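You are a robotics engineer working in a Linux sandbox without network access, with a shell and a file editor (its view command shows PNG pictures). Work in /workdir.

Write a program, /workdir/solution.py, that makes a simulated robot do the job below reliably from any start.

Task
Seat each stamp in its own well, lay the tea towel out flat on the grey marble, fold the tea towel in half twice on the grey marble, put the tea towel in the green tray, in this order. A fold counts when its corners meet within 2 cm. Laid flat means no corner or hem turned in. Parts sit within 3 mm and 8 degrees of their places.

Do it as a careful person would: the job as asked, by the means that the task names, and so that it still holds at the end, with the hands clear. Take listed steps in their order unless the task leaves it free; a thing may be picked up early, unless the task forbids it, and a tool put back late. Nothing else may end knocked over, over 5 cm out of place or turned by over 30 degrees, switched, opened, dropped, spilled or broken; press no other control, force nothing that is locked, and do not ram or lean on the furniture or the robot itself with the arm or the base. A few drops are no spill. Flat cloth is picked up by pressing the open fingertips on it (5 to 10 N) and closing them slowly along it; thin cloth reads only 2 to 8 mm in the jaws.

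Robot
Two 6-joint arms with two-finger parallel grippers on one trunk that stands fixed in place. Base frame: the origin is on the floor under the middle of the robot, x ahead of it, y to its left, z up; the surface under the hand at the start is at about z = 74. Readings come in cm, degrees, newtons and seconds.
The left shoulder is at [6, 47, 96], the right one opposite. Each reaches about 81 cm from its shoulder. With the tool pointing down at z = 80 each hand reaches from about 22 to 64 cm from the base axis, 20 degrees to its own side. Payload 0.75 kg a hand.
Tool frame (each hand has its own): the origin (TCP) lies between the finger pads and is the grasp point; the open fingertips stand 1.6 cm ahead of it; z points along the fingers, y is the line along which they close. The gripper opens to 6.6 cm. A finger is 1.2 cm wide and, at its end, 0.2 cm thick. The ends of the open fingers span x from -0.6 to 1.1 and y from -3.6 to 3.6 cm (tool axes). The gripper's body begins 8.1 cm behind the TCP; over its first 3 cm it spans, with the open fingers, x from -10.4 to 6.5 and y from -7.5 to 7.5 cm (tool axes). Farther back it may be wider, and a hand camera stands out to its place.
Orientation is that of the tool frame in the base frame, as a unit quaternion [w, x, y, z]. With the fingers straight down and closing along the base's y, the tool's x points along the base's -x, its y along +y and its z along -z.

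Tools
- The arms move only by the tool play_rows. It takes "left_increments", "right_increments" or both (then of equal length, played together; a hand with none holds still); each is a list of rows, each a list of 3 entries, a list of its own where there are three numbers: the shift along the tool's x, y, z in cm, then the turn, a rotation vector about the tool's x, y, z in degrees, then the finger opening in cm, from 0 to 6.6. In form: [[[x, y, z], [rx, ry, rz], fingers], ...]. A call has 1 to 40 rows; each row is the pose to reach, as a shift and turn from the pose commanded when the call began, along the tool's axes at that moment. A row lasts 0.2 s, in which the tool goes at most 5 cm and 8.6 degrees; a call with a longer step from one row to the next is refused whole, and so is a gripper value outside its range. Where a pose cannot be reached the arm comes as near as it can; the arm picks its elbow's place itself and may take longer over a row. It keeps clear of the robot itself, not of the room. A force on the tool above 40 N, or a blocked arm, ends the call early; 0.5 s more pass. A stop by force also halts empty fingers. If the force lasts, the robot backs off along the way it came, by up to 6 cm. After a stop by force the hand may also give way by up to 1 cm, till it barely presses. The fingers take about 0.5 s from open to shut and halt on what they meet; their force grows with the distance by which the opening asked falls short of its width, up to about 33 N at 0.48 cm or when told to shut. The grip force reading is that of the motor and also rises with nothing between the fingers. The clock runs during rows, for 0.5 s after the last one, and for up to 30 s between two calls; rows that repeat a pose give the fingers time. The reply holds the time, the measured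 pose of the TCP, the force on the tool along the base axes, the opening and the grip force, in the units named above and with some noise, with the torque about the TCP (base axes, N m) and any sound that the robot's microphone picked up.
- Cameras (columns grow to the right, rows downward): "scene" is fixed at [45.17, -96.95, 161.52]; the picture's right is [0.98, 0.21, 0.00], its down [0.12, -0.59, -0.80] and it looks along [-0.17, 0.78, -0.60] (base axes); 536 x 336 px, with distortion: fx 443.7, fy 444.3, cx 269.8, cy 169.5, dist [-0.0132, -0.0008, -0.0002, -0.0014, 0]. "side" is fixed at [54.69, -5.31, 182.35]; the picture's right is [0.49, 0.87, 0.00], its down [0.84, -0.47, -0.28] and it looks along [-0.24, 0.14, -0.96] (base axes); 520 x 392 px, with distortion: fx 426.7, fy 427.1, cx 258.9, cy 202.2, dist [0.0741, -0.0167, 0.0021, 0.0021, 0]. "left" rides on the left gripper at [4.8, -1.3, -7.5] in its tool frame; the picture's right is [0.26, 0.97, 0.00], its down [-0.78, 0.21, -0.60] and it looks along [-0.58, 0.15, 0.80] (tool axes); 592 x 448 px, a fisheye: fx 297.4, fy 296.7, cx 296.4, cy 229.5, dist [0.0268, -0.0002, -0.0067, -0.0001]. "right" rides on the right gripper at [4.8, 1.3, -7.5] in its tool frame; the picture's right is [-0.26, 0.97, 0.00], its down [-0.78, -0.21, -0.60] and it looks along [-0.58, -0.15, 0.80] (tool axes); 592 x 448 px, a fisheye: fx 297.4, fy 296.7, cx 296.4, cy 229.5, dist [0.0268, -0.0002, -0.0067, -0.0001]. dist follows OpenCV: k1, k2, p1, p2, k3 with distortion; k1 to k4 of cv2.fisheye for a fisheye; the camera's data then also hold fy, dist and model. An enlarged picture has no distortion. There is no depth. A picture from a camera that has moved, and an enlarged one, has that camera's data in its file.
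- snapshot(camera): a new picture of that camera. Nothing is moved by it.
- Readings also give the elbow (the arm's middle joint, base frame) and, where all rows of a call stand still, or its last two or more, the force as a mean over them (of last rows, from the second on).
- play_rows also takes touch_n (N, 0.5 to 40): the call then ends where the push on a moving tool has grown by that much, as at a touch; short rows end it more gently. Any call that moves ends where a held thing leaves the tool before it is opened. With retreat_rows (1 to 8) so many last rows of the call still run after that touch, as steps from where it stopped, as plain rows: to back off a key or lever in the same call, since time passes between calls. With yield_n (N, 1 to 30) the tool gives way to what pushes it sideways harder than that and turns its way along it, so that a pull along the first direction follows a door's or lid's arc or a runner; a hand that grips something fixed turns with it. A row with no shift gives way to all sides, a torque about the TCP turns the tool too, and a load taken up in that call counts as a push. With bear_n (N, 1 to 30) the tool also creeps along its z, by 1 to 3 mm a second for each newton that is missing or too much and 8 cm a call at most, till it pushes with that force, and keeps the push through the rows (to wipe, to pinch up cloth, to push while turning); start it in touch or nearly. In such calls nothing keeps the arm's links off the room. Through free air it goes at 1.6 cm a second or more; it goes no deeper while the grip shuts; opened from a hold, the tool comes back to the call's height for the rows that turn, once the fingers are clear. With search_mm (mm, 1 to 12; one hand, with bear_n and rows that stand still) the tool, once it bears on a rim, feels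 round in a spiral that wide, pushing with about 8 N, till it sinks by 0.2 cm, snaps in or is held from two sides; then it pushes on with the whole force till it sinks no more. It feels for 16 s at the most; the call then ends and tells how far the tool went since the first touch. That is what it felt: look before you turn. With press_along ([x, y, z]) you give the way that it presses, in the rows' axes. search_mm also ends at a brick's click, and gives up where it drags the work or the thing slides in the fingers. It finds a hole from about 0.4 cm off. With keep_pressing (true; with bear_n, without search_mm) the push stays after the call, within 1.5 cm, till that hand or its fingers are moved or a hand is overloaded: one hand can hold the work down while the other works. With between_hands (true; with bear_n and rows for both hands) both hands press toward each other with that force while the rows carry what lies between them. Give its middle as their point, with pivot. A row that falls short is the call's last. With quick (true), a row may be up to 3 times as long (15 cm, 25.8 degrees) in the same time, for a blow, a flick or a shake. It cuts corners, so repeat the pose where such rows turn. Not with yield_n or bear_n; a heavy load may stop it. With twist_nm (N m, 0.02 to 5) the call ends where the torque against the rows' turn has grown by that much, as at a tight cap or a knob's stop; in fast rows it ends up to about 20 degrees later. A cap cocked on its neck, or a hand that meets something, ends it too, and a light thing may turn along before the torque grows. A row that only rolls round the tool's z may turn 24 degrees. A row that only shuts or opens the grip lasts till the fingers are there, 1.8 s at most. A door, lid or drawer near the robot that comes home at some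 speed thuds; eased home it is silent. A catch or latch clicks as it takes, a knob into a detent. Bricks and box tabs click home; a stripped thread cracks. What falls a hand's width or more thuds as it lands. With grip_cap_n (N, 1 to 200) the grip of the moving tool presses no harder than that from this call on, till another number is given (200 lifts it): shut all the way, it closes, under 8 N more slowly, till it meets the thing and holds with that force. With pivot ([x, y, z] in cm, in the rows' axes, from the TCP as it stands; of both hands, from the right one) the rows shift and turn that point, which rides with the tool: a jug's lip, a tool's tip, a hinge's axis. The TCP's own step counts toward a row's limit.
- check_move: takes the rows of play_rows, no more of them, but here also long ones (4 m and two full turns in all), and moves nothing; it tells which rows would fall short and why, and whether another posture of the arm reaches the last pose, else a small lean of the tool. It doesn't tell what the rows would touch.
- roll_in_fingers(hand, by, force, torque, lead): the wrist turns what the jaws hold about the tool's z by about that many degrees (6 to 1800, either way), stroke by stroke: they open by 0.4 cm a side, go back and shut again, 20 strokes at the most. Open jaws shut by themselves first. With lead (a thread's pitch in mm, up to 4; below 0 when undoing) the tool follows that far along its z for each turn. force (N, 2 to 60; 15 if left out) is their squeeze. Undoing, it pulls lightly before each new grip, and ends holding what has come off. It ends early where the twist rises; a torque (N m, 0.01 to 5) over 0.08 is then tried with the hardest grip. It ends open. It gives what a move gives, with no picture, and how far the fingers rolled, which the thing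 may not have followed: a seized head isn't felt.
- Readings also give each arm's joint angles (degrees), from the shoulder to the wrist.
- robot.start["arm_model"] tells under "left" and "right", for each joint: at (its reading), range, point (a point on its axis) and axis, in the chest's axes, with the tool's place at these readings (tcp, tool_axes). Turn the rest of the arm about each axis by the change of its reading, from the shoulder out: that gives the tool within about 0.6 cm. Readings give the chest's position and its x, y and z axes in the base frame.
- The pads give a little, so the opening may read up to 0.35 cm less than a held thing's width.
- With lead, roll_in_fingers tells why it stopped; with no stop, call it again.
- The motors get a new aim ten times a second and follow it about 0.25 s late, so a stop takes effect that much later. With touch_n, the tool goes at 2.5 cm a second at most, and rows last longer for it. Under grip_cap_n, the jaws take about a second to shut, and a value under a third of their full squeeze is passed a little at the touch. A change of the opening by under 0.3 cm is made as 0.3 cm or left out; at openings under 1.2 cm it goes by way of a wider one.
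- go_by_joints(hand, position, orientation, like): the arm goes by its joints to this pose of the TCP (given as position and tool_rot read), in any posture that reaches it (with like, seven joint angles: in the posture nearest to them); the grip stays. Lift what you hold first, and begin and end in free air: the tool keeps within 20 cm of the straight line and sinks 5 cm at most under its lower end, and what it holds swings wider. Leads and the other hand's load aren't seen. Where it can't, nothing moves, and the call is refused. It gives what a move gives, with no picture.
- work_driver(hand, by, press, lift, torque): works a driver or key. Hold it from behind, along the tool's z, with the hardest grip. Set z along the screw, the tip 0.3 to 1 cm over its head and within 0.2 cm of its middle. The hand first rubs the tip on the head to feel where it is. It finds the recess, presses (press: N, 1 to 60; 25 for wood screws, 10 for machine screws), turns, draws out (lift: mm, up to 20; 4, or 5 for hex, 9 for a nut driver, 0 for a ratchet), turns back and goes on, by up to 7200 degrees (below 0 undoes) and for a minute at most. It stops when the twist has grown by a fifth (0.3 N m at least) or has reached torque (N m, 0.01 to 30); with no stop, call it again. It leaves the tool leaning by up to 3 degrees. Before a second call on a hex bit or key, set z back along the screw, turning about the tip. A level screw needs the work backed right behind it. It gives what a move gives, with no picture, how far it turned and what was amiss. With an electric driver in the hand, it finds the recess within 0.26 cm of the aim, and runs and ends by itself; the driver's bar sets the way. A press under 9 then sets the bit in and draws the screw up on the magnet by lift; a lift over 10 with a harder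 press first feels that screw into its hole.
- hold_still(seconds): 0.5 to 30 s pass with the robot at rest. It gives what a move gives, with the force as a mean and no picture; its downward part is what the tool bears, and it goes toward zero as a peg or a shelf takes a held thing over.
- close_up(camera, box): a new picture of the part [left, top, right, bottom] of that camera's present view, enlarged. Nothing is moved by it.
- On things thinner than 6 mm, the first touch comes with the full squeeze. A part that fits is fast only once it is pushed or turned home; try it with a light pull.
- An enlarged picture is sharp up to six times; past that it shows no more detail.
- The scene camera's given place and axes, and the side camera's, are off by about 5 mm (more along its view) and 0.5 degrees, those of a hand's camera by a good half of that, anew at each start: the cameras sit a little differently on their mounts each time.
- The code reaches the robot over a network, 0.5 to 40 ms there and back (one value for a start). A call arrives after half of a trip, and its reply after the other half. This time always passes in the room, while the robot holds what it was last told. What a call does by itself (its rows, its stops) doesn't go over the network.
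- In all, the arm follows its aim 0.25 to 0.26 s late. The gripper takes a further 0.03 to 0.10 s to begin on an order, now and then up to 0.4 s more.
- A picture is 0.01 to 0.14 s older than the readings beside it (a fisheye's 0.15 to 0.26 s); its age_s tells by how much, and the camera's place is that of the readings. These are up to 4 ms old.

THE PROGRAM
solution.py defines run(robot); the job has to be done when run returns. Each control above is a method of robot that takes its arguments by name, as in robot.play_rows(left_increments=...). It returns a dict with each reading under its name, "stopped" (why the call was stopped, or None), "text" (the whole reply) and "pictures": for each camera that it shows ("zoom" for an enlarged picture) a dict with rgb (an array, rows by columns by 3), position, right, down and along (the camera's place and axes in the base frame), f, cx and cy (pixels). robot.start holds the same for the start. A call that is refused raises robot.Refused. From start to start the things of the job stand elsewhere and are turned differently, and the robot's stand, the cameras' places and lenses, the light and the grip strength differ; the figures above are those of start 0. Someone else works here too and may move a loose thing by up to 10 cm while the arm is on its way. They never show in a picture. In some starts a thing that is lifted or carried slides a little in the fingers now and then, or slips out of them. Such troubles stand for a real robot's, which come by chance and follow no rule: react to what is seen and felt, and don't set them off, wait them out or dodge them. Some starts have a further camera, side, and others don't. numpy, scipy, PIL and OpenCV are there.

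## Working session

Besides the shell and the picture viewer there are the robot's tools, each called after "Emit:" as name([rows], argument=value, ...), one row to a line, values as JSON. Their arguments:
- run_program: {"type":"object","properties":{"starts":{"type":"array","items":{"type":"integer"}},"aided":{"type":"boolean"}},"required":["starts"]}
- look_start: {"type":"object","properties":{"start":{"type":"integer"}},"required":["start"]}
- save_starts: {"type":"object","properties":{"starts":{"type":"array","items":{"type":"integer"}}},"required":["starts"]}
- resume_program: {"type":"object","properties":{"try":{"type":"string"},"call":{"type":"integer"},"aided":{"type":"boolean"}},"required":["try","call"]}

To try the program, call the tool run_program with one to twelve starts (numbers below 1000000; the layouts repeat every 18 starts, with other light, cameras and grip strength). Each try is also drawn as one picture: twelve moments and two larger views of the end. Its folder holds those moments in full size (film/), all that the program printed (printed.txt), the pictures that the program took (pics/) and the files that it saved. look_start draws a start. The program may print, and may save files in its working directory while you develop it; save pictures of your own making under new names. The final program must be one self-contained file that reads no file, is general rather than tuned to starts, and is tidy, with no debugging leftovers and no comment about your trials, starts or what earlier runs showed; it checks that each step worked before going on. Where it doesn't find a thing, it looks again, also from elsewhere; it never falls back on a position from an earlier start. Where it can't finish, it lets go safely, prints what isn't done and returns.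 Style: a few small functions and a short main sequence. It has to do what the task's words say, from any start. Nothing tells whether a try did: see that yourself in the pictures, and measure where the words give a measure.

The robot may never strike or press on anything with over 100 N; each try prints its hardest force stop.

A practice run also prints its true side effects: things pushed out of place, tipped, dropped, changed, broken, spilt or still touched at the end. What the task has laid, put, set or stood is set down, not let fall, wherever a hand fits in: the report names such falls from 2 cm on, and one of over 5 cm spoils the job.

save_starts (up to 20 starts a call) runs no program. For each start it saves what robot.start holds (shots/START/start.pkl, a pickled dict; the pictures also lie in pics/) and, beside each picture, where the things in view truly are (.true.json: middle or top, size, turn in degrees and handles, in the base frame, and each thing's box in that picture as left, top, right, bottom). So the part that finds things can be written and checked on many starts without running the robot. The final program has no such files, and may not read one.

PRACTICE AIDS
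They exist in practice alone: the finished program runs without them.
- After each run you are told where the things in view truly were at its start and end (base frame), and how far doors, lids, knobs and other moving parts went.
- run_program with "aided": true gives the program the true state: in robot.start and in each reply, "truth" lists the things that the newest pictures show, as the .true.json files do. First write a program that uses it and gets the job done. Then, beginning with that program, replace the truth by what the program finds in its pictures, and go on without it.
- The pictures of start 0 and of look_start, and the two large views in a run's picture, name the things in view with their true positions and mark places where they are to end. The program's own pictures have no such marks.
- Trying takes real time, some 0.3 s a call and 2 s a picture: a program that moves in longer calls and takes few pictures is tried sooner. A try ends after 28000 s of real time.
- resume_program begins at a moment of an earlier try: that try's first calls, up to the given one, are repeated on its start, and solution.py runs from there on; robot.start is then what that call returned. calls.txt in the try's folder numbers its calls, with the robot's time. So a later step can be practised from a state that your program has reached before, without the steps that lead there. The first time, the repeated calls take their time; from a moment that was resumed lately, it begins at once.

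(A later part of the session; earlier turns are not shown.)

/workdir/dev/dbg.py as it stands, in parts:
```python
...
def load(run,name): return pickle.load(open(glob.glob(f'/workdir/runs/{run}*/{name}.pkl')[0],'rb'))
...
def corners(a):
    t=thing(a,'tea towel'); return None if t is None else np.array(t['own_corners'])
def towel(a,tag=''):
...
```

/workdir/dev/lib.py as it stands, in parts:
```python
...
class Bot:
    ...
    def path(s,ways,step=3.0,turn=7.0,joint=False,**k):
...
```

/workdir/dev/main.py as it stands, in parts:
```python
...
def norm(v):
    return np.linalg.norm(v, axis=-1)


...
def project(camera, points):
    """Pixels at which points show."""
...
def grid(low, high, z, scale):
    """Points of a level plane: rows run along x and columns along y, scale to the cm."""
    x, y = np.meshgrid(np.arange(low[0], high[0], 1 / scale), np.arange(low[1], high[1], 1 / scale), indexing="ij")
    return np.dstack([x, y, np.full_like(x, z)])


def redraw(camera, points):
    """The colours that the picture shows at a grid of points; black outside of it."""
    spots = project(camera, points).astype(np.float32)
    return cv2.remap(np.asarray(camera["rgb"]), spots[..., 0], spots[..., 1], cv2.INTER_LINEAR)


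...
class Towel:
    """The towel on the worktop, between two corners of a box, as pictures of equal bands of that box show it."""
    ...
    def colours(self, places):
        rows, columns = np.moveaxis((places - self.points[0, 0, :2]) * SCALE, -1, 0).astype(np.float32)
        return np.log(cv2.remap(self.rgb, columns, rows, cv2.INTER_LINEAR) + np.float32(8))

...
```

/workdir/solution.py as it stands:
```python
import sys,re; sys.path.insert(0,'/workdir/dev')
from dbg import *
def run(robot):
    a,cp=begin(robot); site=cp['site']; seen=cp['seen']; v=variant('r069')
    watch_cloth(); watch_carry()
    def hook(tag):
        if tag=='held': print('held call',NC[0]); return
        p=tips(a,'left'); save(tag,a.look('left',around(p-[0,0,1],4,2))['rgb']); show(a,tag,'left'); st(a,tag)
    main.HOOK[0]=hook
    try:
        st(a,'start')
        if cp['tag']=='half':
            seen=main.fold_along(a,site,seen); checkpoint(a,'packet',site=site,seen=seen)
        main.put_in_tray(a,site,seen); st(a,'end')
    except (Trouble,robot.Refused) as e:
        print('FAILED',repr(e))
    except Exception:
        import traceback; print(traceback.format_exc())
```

View /tmp/a.png

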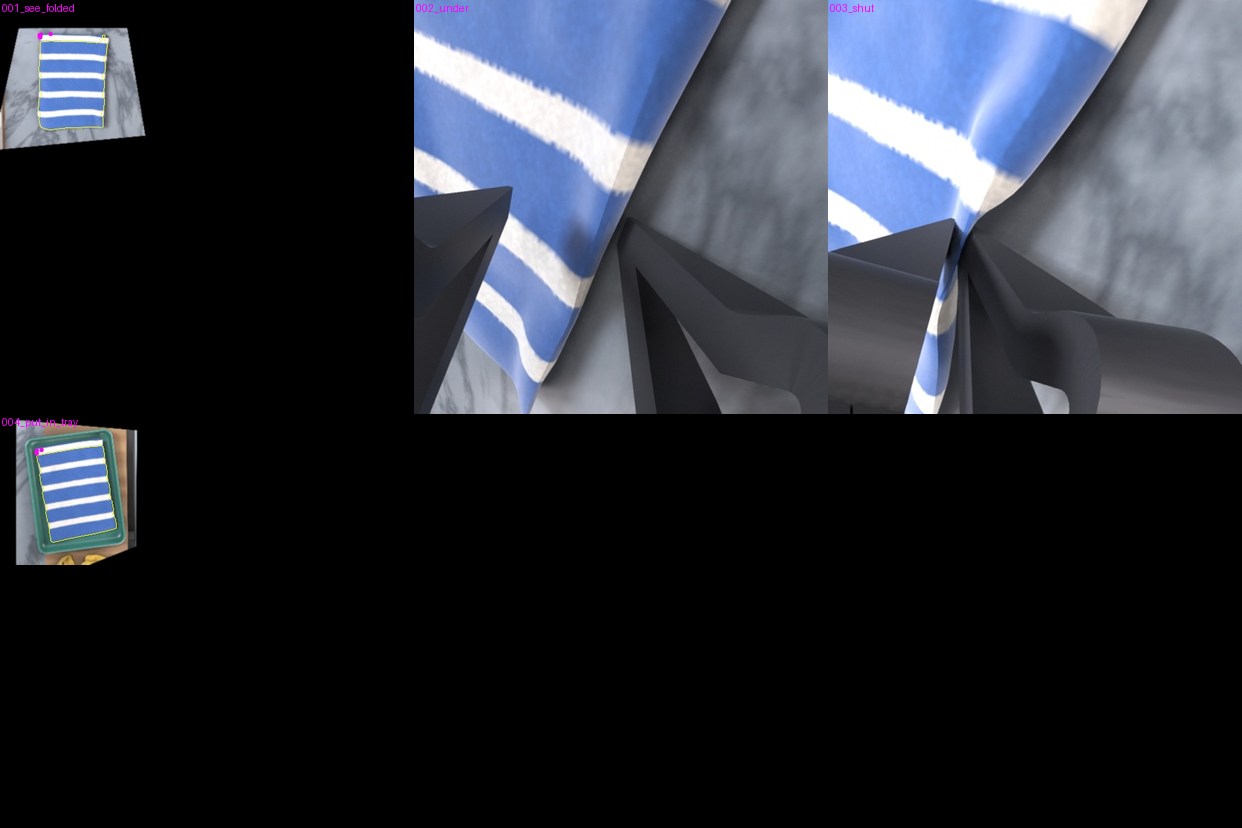

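View /workdir/runs/069_start5/film.png

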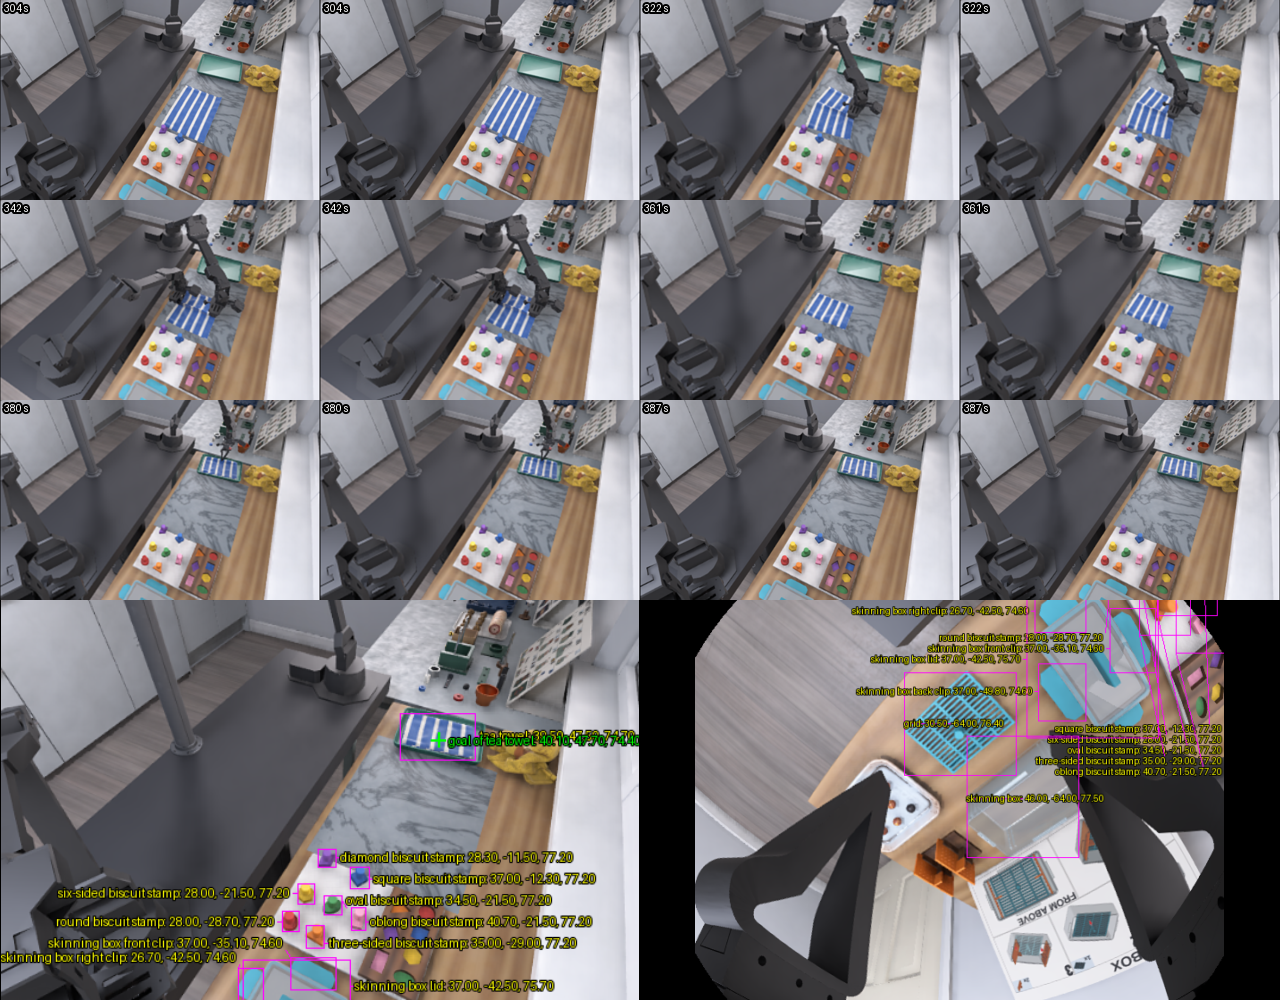

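```bash
cd /workdir
cp -r dev/src dev/src_069
```

```text
(no output)
```

```bash
cd /workdir; cat runs/052_start5/solution.py; cat dev/brief.py; ls -d runs/052*; python3 dev/brief.py runs/052_start* | cut -c1-210 | head -150
```

```text
import sys; sys.path.insert(0,'/workdir/dev')
from dbg import *
def run(robot):
    a,cp=begin(robot); watch_cloth(); v=variant('r052')
    main.EDGE_DRAG[0]=v%2==0; main.BESIDE[0]=(0.3,-0.5)[v//2%2]; print('edge drag',main.EDGE_DRAG,'beside',main.BESIDE)
    try:
        if cp is None:
            main.calibrate(a); site=main.Site(a); print('site',site.marble,site.tray); checkpoint(a,'site',site=site); tag='site'
        else: site,tag=cp['site'],cp['tag']
        towel=main.spread(a,site); hem=towel.hem_end(); checkpoint(a,'flat',site=site)
        strip=main.fold_lengthwise(a,site,towel); checkpoint(a,'fold1',site=site,hem=hem)
        packet=main.fold_across(a,site,strip,hem); checkpoint(a,'fold2',site=site,hem=hem)
        main.put_in_tray(a,site,packet,hem); tray(a)
    except (Trouble,robot.Refused) as e:
        print('FAILED',repr(e))
    except Exception:
        import traceback; print(traceback.format_exc())
"""condensed log: python3 dev/brief.py runs/052_start3 ..."""
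import sys,re,ast,numpy as np
for d in sys.argv[1:]:
    out=[]
    for l in open(d+'/log.txt'):
        l=l.strip(); m=re.match(r'\[(\d+)s(/\d+)?\] (\w+)(.*)',l)
        cs=re.search(r'(\[\[.*?\]\]) ([\d.]+) top ([\d.]+)',l)
        if not m:
            if l.startswith(('CHECK','site','VARIANT')): continue
            out.append('\n  !'+l[:110]+'\n '); continue
        t,_,n,r=m.groups()
        if 'raised' in r: continue
        if n=='pinch':
            g=re.search(r'(\w+) spot \[(.*?)\].*lean (\d+) w ([\d.]+) gap ([\d.]+) ?(nearest (c\d) ([\d.]+))?',r); out.append(f"{g[1][0].upper()}:{g[7]}@{g[8]}/w{g[4]}/l{g[3]}")
        elif n=='lift': out.append(('ok' if 'True' in r else 'MISS')+re.search(r'\[[\d., ]+\]',r)[0]+';')
        elif n=='take_corner': out.append('none;' if 'None' in r else r.split('(')[-1].replace('np.float64(','').replace(')','').replace(' ','')+';')
        elif n=='trail': out.append('trail')
        elif n=='stretch': out.append('span'+r.split()[0]+';')
        elif n=='survey': out.append(f"\n  {t}s SURVEY {cs[2] if cs else ''} mis"+re.search(r'misfit ([\d.]+ [\d.]+)',r)[1]+' z'+(str([round(c[2]-74.1,1) for c in ast.literal_eval(cs[1])]).replace(' ','') if cs else '')+' |')
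        elif n=='see_packet': out.append(f"\n  {t}s PACKET "+r[r.index('misfit'):][:170])
    print(d,' '.join(out),'END',t,_)
runs/052_start0
runs/052_start1
runs/052_start13
runs/052_start3
runs/052_start4
runs/052_start5
runs/052_start8
runs/052_start9
runs/052_start0 
  !edge drag [False] beside [-0.5]
  
  66s SURVEY 0.24 mis18.7 18.7 z[0.0,0.0,0.0,2.7] | L:c2@2.9/w5.5/l0 ok[0.26]; trail none; trail none; trail none; trail 
  !the fingers met something beside the towel; starting anew
  
  189s SURVEY 0.19 mis19.32 19.32 z[0.0,0.0,0.4,0.9] | L:c3@2.5/w3.4/l1 ok[0.29]; 0.68,-1; trail none; trail none; trail none; trail R:c2@3.2/w3.4/l17 ok[0.17]; 0.47,-1; span31.1; 
  328s SURVEY 0.58 mis7.32 7.32 z[0.0,1.6,4.7,0.6] | 
  !no long edge of the towel lies free; starting anew
  
  351s SURVEY 0.39 mis13.31 13.31 z[1.1,0.9,4.0,0.0] | 
  !FAILED Trouble('the towel could not be laid flat')
  END 351 /1329
runs/052_start1 
  !edge drag [False] beside [0.3]
  
  65s SURVEY 0.21 mis18.91 18.91 z[0.0,0.0,0.0,1.5] | L:c0@5.2/w3.4/l1 MISS[0.02]; L:c0@5.5/w4.2/l1 MISS[0.0]; L:c0@6.5/w5.0/l1 MISS[0.0]; none; 
  !note: 137.8 play_rows ['stopped in row 2 (left hand): the held thing left the tool; the commanded pose is now 
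  L:c2@1.0/w3.4/l2 ok[0.24]; 0.6,-1; trail none; trail none; trail none; trail none; 
  !no second corner of the towel was found; starting anew
  
  235s SURVEY 0.24 mis16.8 16.8 z[0.2,0.7,6.1,0.0] | L:c0@2.4/w3.4/l1 ok[0.2]; 0.96,1; trail none; trail none; trail none; trail none; 
  !no second corner of the towel was found; starting anew
  
  348s SURVEY 0.27 mis18.79 18.79 z[1.2,0.0,0.0,0.0] | 
  !FAILED Trouble('the towel could not be laid flat')
  END 348 /1081
runs/052_start13 
  !edge drag [True] beside [0.3]
  
  65s SURVEY 0.21 mis15.78 15.5 z[0.0,0.0,0.0,3.5] | L:c2@1.5/w3.4/l1 ok[0.18]; 0.77,1; trail R:c0@6.0/w3.4/l1 ok[0.3]; 0.83,1; span45.3; 
  142s SURVEY 0.53 mis10.5 10.5 z[1.0,0.0,0.0,0.1] | L:c1@2.2/w3.4/l1 ok[0.25]; 0.79,-1; span40.9; 
  192s SURVEY 0.75 mis8.56 11.28 z[0.1,0.0,0.7,0.0] | R:c0@3.5/w3.4/l10 ok[0.76]; 0.89,1; L:c1@1.4/w3.4/l1 ok[0.23]; 0.92,-1; span40.9; 
  255s SURVEY 0.71 mis9.77 9.83 z[0.1,0.0,0.8,1.2] | 
  !FAILED Trouble('the towel could not be laid flat')
  END 255 /773
runs/052_start3 
  !edge drag [False] beside [0.3]
  
  67s SURVEY 0.21 mis18.21 18.21 z[0.0,0.0,0.0,0.0] | L:c0@3.3/w3.4/l1 ok[0.27]; 0.76,1; trail none; trail R:c2@1.2/w3.4/l1 ok[0.27]; 0.84,1; span48.6; 
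  180s SURVEY 0.57 mis16.59 16.59 z[2.0,0.8,2.1,0.4] | L:c3@3.0/w3.4/l1 ok[0.23]; 0.74,-1; span37.7; 
  231s SURVEY 0.96 mis9.18 12.68 z[0.0,0.0,0.0,0.1] | R:c2@1.3/w3.4/l15 ok[0.23]; 0.54,1; L:c3@2.6/w3.4/l1 ok[0.23]; 0.88,-1; span37.2; 
  300s SURVEY 0.89 mis4.8 11.02 z[0.0,0.3,0.0,0.0] | 
  !FAILED Trouble('the towel could not be laid flat')
  END 300 /904
runs/052_start4 
  !edge drag [True] beside [0.3]
  
  66s SURVEY 0.21 mis15.55 14.8 z[0.0,0.0,0.0,3.1] | L:c2@1.3/w3.4/l0 ok[0.35]; 0.68,1; trail R:c0@2.8/w3.4/l1 ok[0.26]; 0.87,1; span48.6; 
  154s SURVEY 0.48 mis16.87 16.87 z[2.4,0.2,0.0,0.2] | L:c1@1.5/w3.4/l1 ok[0.26]; 0.77,-1; span40.8; 
  203s SURVEY 0.51 mis16.38 16.38 z[0.0,0.0,0.0,0.0] | L:c1@1.6/w3.4/l1 ok[0.29]; 0.73,-1; trail R:c3@2.1/w3.4/l1 ok[0.23]; 0.55,1; span48.9; 
  291s SURVEY 0.5 mis10.85 10.85 z[0.1,1.6,0.3,3.8] | L:c2@1.5/w3.4/l1 ok[0.26]; 0.85,-1; span40.5; 
  340s SURVEY 0.92 mis2.28 11.95 z[0.4,2.8,0.0,1.7] | 
  !FAILED Trouble('the towel could not be laid flat')
  END 340 /1201
runs/052_start5 
  !edge drag [True] beside [-0.5]
  
  65s SURVEY 0.23 mis23.97 23.97 z[0.0,0.0,0.0,0.1] | L:c0@2.7/w3.4/l1 ok[0.24]; 0.84,1; trail none; trail R:c2@0.9/w3.4/l1 ok[0.27]; 0.91,1; span49.1; 
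  !note: 178.2 play_rows ['left hand out of reach, approached as far as the arm can: row 27 (row 27: joint 6 at i
  
  187s SURVEY 0.52 mis10.89 10.89 z[1.7,0.0,1.9,0.1] | L:c3@2.6/w3.4/l0 ok[0.3]; 0.72,-1; span41.0; 
  236s SURVEY 0.98 mis0.6 12.22 z[0.0,0.1,0.0,0.6] | R:c1@11.6/w3.2/l0 L:c0@13.7/w3.2/l0 ok[0.3, 0.24]; 
  302s SURVEY 0.49 mis12.07 1.04 z[0.2,0.3,1.2,0.0] | L:c1@20.3/w6.0/l1 ok[0.78]; 
  345s PACKET misfit 4.77 [[30.0,17.7,75.3],[31.0,14.9,74.2],[33.1,1.6,74.1],[37.0,21.3,74.5]] 0.2 top 78.1 MAX 20.1 flat 20.1 
  !FAILED Trouble('the second fold is not straight')
  END 345 /1040
runs/052_start8 
  !edge drag [True] beside [-0.5]
  
  65s SURVEY 0.21 mis16.21 16.21 z[0.0,0.0,0.0,2.9] | L:c2@2.7/w3.4/l1 ok[0.27]; 0.8,1; trail R:c0@5.1/w3.4/l1 ok[0.21]; 0.58,1; span45.6; 
  155s SURVEY 0.59 mis12.29 13.78 z[4.2,0.1,0.4,0.7] | L:c1@1.2/w3.4/l1 ok[0.25]; 0.76,-1; span40.7; 
  205s SURVEY 0.72 mis10.73 12.79 z[0.1,0.0,0.2,0.8] | L:c1@1.5/w3.4/l1 ok[0.21]; 0.92,-1; trail none; trail R:c3@2.2/w3.4/l1 ok[0.32]; 0.7,1; span48.9; 
  !note: 306.8 play_rows ['left hand out of reach, approached as far as the arm can: row 26 (row 26: joint 6 at i
  
  316s SURVEY 0.57 mis11.75 11.75 z[0.0,0.9,0.0,3.1] | L:c2@1.0/w3.4/l0 ok[0.29]; 0.78,-1; span40.6; 
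  364s SURVEY 0.97 mis1.41 12.34 z[0.7,2.4,0.0,1.2] | 
  !FAILED Trouble('the towel could not be laid flat')
  END 364 /1138
runs/052_start9 
  !edge drag [False] beside [-0.5]
  
  64s SURVEY 0.2 mis17.62 17.62 z[0.0,0.0,0.0,3.3] | L:c0@3.8/w3.4/l1 MISS[0.0]; L:c0@4.0/w4.2/l1 ok[0.2]; 0.65,1; trail R:c1@1.9/w3.4/l5 ok[0.35]; 0.65,1; span41.2; 
  163s SURVEY 0.67 mis8.94 8.94 z[0.0,1.0,0.3,0.0] | L:c3@2.7/w3.4/l1 ok[0.27]; 0.76,-1; span40.8; 
  211s SURVEY 0.55 mis15.29 15.29 z[0.0,0.0,0.0,0.0] | L:c2@0.9/w3.4/l1 ok[0.23]; 0.93,-1; trail R:c0@4.5/w3.4/l1 ok[0.39]; 0.57,1; span47.9; 
  290s SURVEY 0.4 mis21.5 21.5 z[0.0,0.0,1.2,1.4] | L:c1@9.4/w3.4/l1 ok[0.27]; 0.47,-1; span38.7; 
  341s SURVEY 0.62 mis10.09 8.64 z[0.0,0.7,1.2,0.0] | 
  !FAILED Trouble('the towel could not be laid flat')
  END 341 /1107
```

```bash
cd /workdir; python3 - <<'E'
import sys; sys.path.insert(0,'dev')
from dbg import *
ims=[]
for s in (0,1,3,4,5,8,9,13):
    d=pickle.load(open(f'runs/052_start{s}/dbg/001.pkl','rb')); c=np.array(d['towel']['own_corners']); m=np.array(d['towel'].get('centre',d['towel'].get('middle')))
    pts=grid(m[:2]-[15,20],m[:2]+[15,20],74.6,10)
    a,b=[redraw(p,pts) for p in d['pic']]
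    im=np.where((pts[...,0]<41)[...,None],a,b).copy()
    for i,q in enumerate(c):
        u=tuple(np.int32((q[:2]-pts[0,0,:2])[::-1]*10).tolist()); cv2.circle(im,u,3,(255,0,255),-1); cv2.putText(im,f'{i}',u,0,0.6,(255,0,0),2)
    cv2.putText(im,str(s),(5,20),0,0.6,(0,255,0),2); ims.append(im)
im=np.vstack([np.hstack([i[:300,:400] for i in ims[k:k+4]]) for k in (0,4)]); cv2.imwrite('/tmp/a.png',im[...,::-1])
E
```

```text
(no output)
```

View /tmp/a.png

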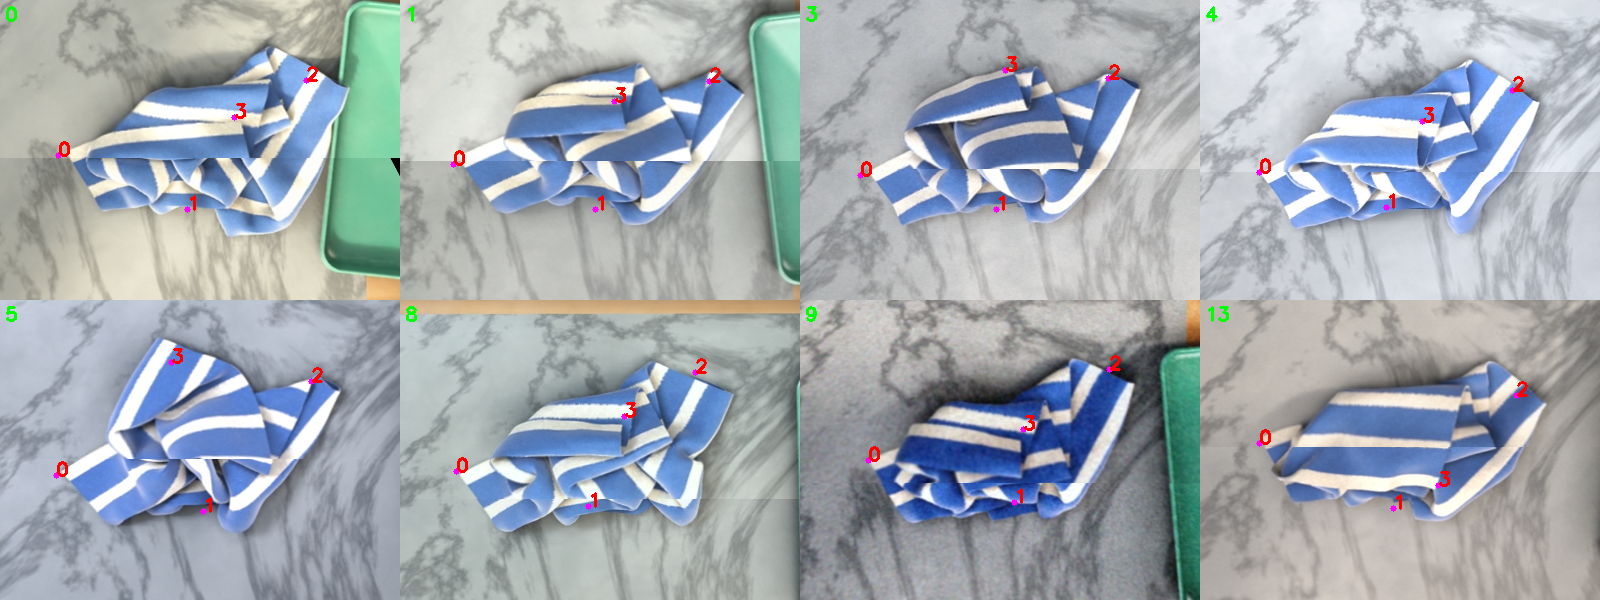

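```bash
cd /workdir; python3 - <<'E'
import sys; sys.path.insert(0,'dev')
from dbg import *
ims=[]
for s in (1,3,4,5,8,9,13):
    for f in sorted(glob.glob(f'runs/052_start{s}/dbg/*.pkl')):
        d=pickle.load(open(f,'rb'))
        if not d['towel'] or d['towel']['top_z']<90 or len(d['pic'])>1: continue
        if abs((d['high']-d['low'])[0]-40)>1: continue
        im=np.array(d['pic'][0]['rgb']).copy(); c=np.array(d['towel']['own_corners'])
        for i,u in enumerate(project(d['pic'][0],c)):
            u=tuple(np.int32(u).tolist()); cv2.circle(im,u,4,(255,0,255),-1); cv2.putText(im,f'{i}',u,0,1,(255,0,0),2)
        im=cv2.resize(im,(300,int(300*im.shape[0]/im.shape[1]))); o=np.zeros((230,300,3),np.uint8); o[:min(230,len(im))]=im[:230]
        cv2.putText(o,f'{s}/{f[-7:-4]}',(5,20),0,0.6,(0,255,0),2); ims.append(o)
print(len(ims))
ims=ims[:30]; ims+=[np.zeros_like(ims[0])]*(-len(ims)%6)
im=np.vstack([np.hstack(ims[k:k+6]) for k in range(0,len(ims),6)]); cv2.imwrite('/tmp/a.png',im[...,::-1])
E
```

```text
20
```

View /tmp/a.png

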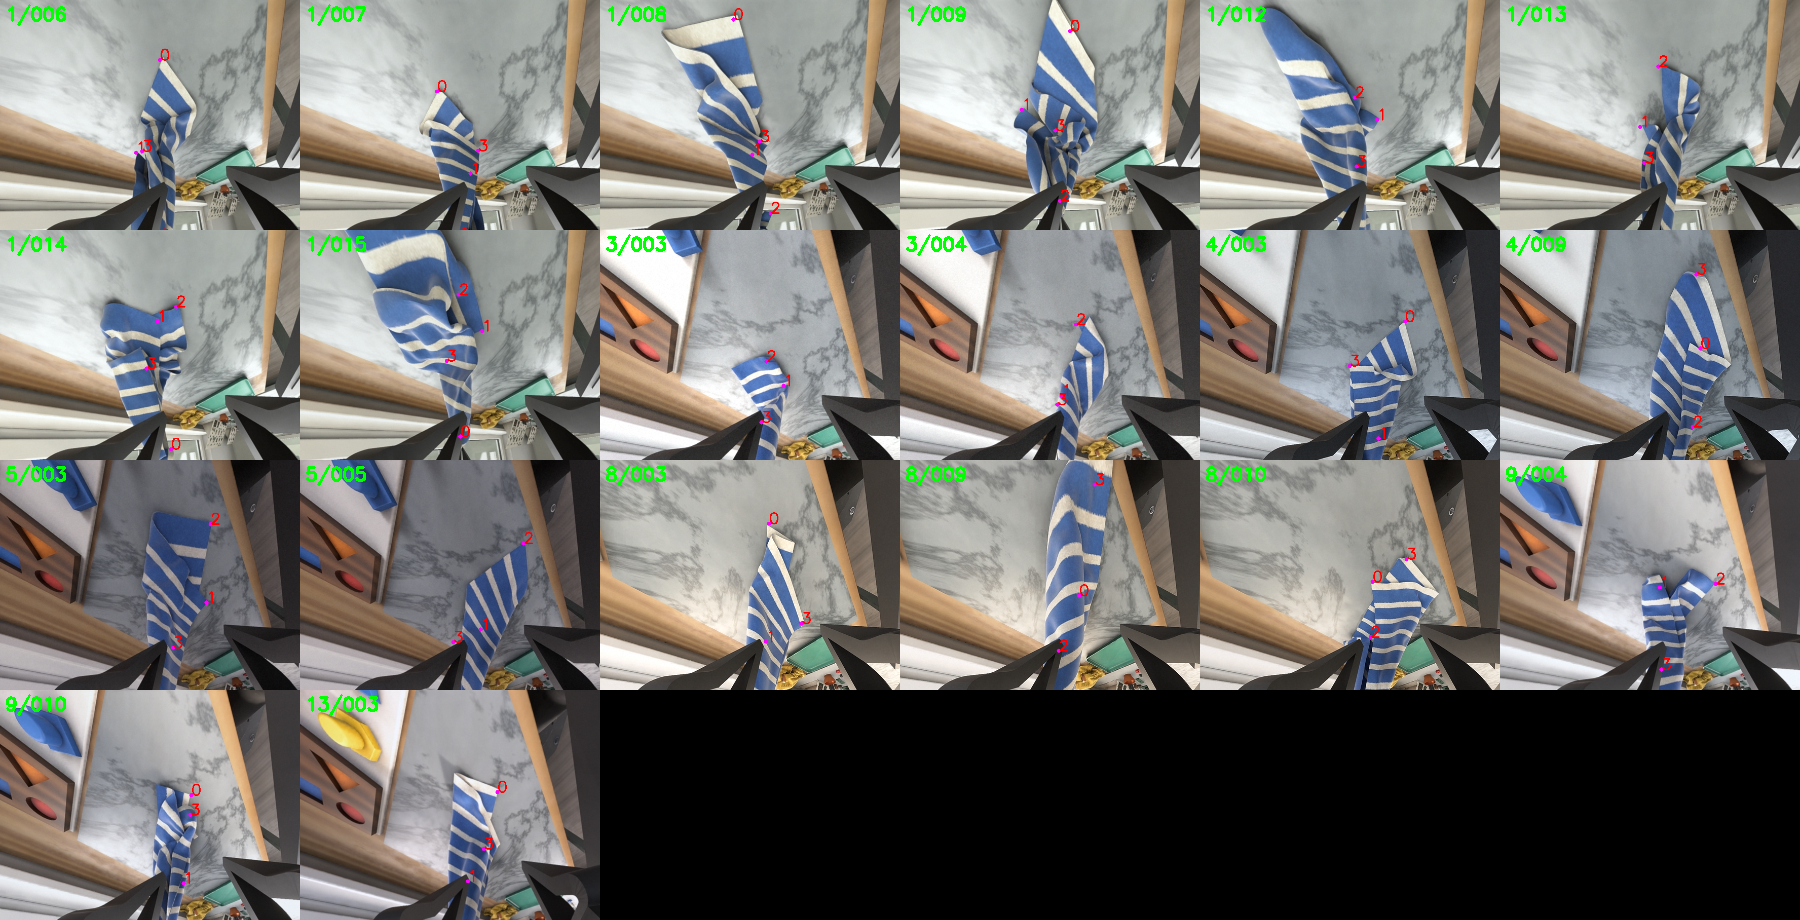

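```bash
cd /workdir; cat > dev/ev1.py <<'E'
import sys; sys.path.insert(0,'/workdir/dev')
from dbg import *
from multiprocessing import Pool
def one(f):
    d=pickle.load(open(f,'rb'))
    if not d.get('towel') or 'low' not in d: return []
    try: T=Towel(d['pic'],d['low'],d['high'],d['height'])
    except Trouble: return []
    c=np.array(d['towel']['own_corners']); out=[]
    for k in T.corners():
        if k.score<0.45: continue
        if min((k.place-d['low']).min(),(d['high']-k.place).min())<4: continue
        tgt=np.array([k.place-(1.2*k.along if i in(0,3) else 0) for i in range(4)])
        e=norm(tgt-c[:,:2])+10*(c[:,2]>77); i=e.argmin()
        u,v=np.meshgrid(np.arange(-3,8,0.1),np.arange(-3,8,0.1),indexing='ij')
        P=k.place+u[...,None]*k.along+v[...,None]*k.across
        patch=np.uint8(np.exp(T.colours(P))-8)
        out.append(dict(f=f,score=k.score,sense=k.sense,i=i,e=e[i],patch=patch,n=len(d['pic']),top=d['towel']['top_z']))
    return out
if __name__=='__main__':
    fs=sorted(glob.glob('/workdir/runs/052*/dbg/*.pkl'))
    with Pool(4) as p: R=sum(p.map(one,fs),[])
    pickle.dump(R,open('/tmp/ev1.pkl','wb')); print(len(fs),len(R))
E
nproc; time python3 dev/ev1.py; python3 - <<'E'
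import pickle,numpy as np,cv2
R=[r for r in pickle.load(open('/tmp/ev1.pkl','rb')) if r['n']==1]
R.sort(key=lambda r:(r['e']>1.0,-r['score']))
ims=[]
for r in R:
    im=r['patch'].copy(); cv2.putText(im,f"{r['score']*100:.0f} c{r['i']} {r['e']:.1f}",(2,12),0,0.42,(0,160,0) if r['e']<=1 else (255,0,0),1,cv2.LINE_AA); cv2.circle(im,(30,30),2,(255,0,255),-1); ims.append(im)
print(len(ims)); ims=ims[:150]; ims+=[np.zeros_like(ims[0])]*(-len(ims)%15)
cv2.imwrite('/tmp/a.png',np.vstack([np.hstack(ims[k:k+15]) for k in range(0,len(ims),15)])[...,::-1])
E
```

```text
2
106 268
128
real	0m22.900s
user	0m43.409s
sys	0m0.391s
```

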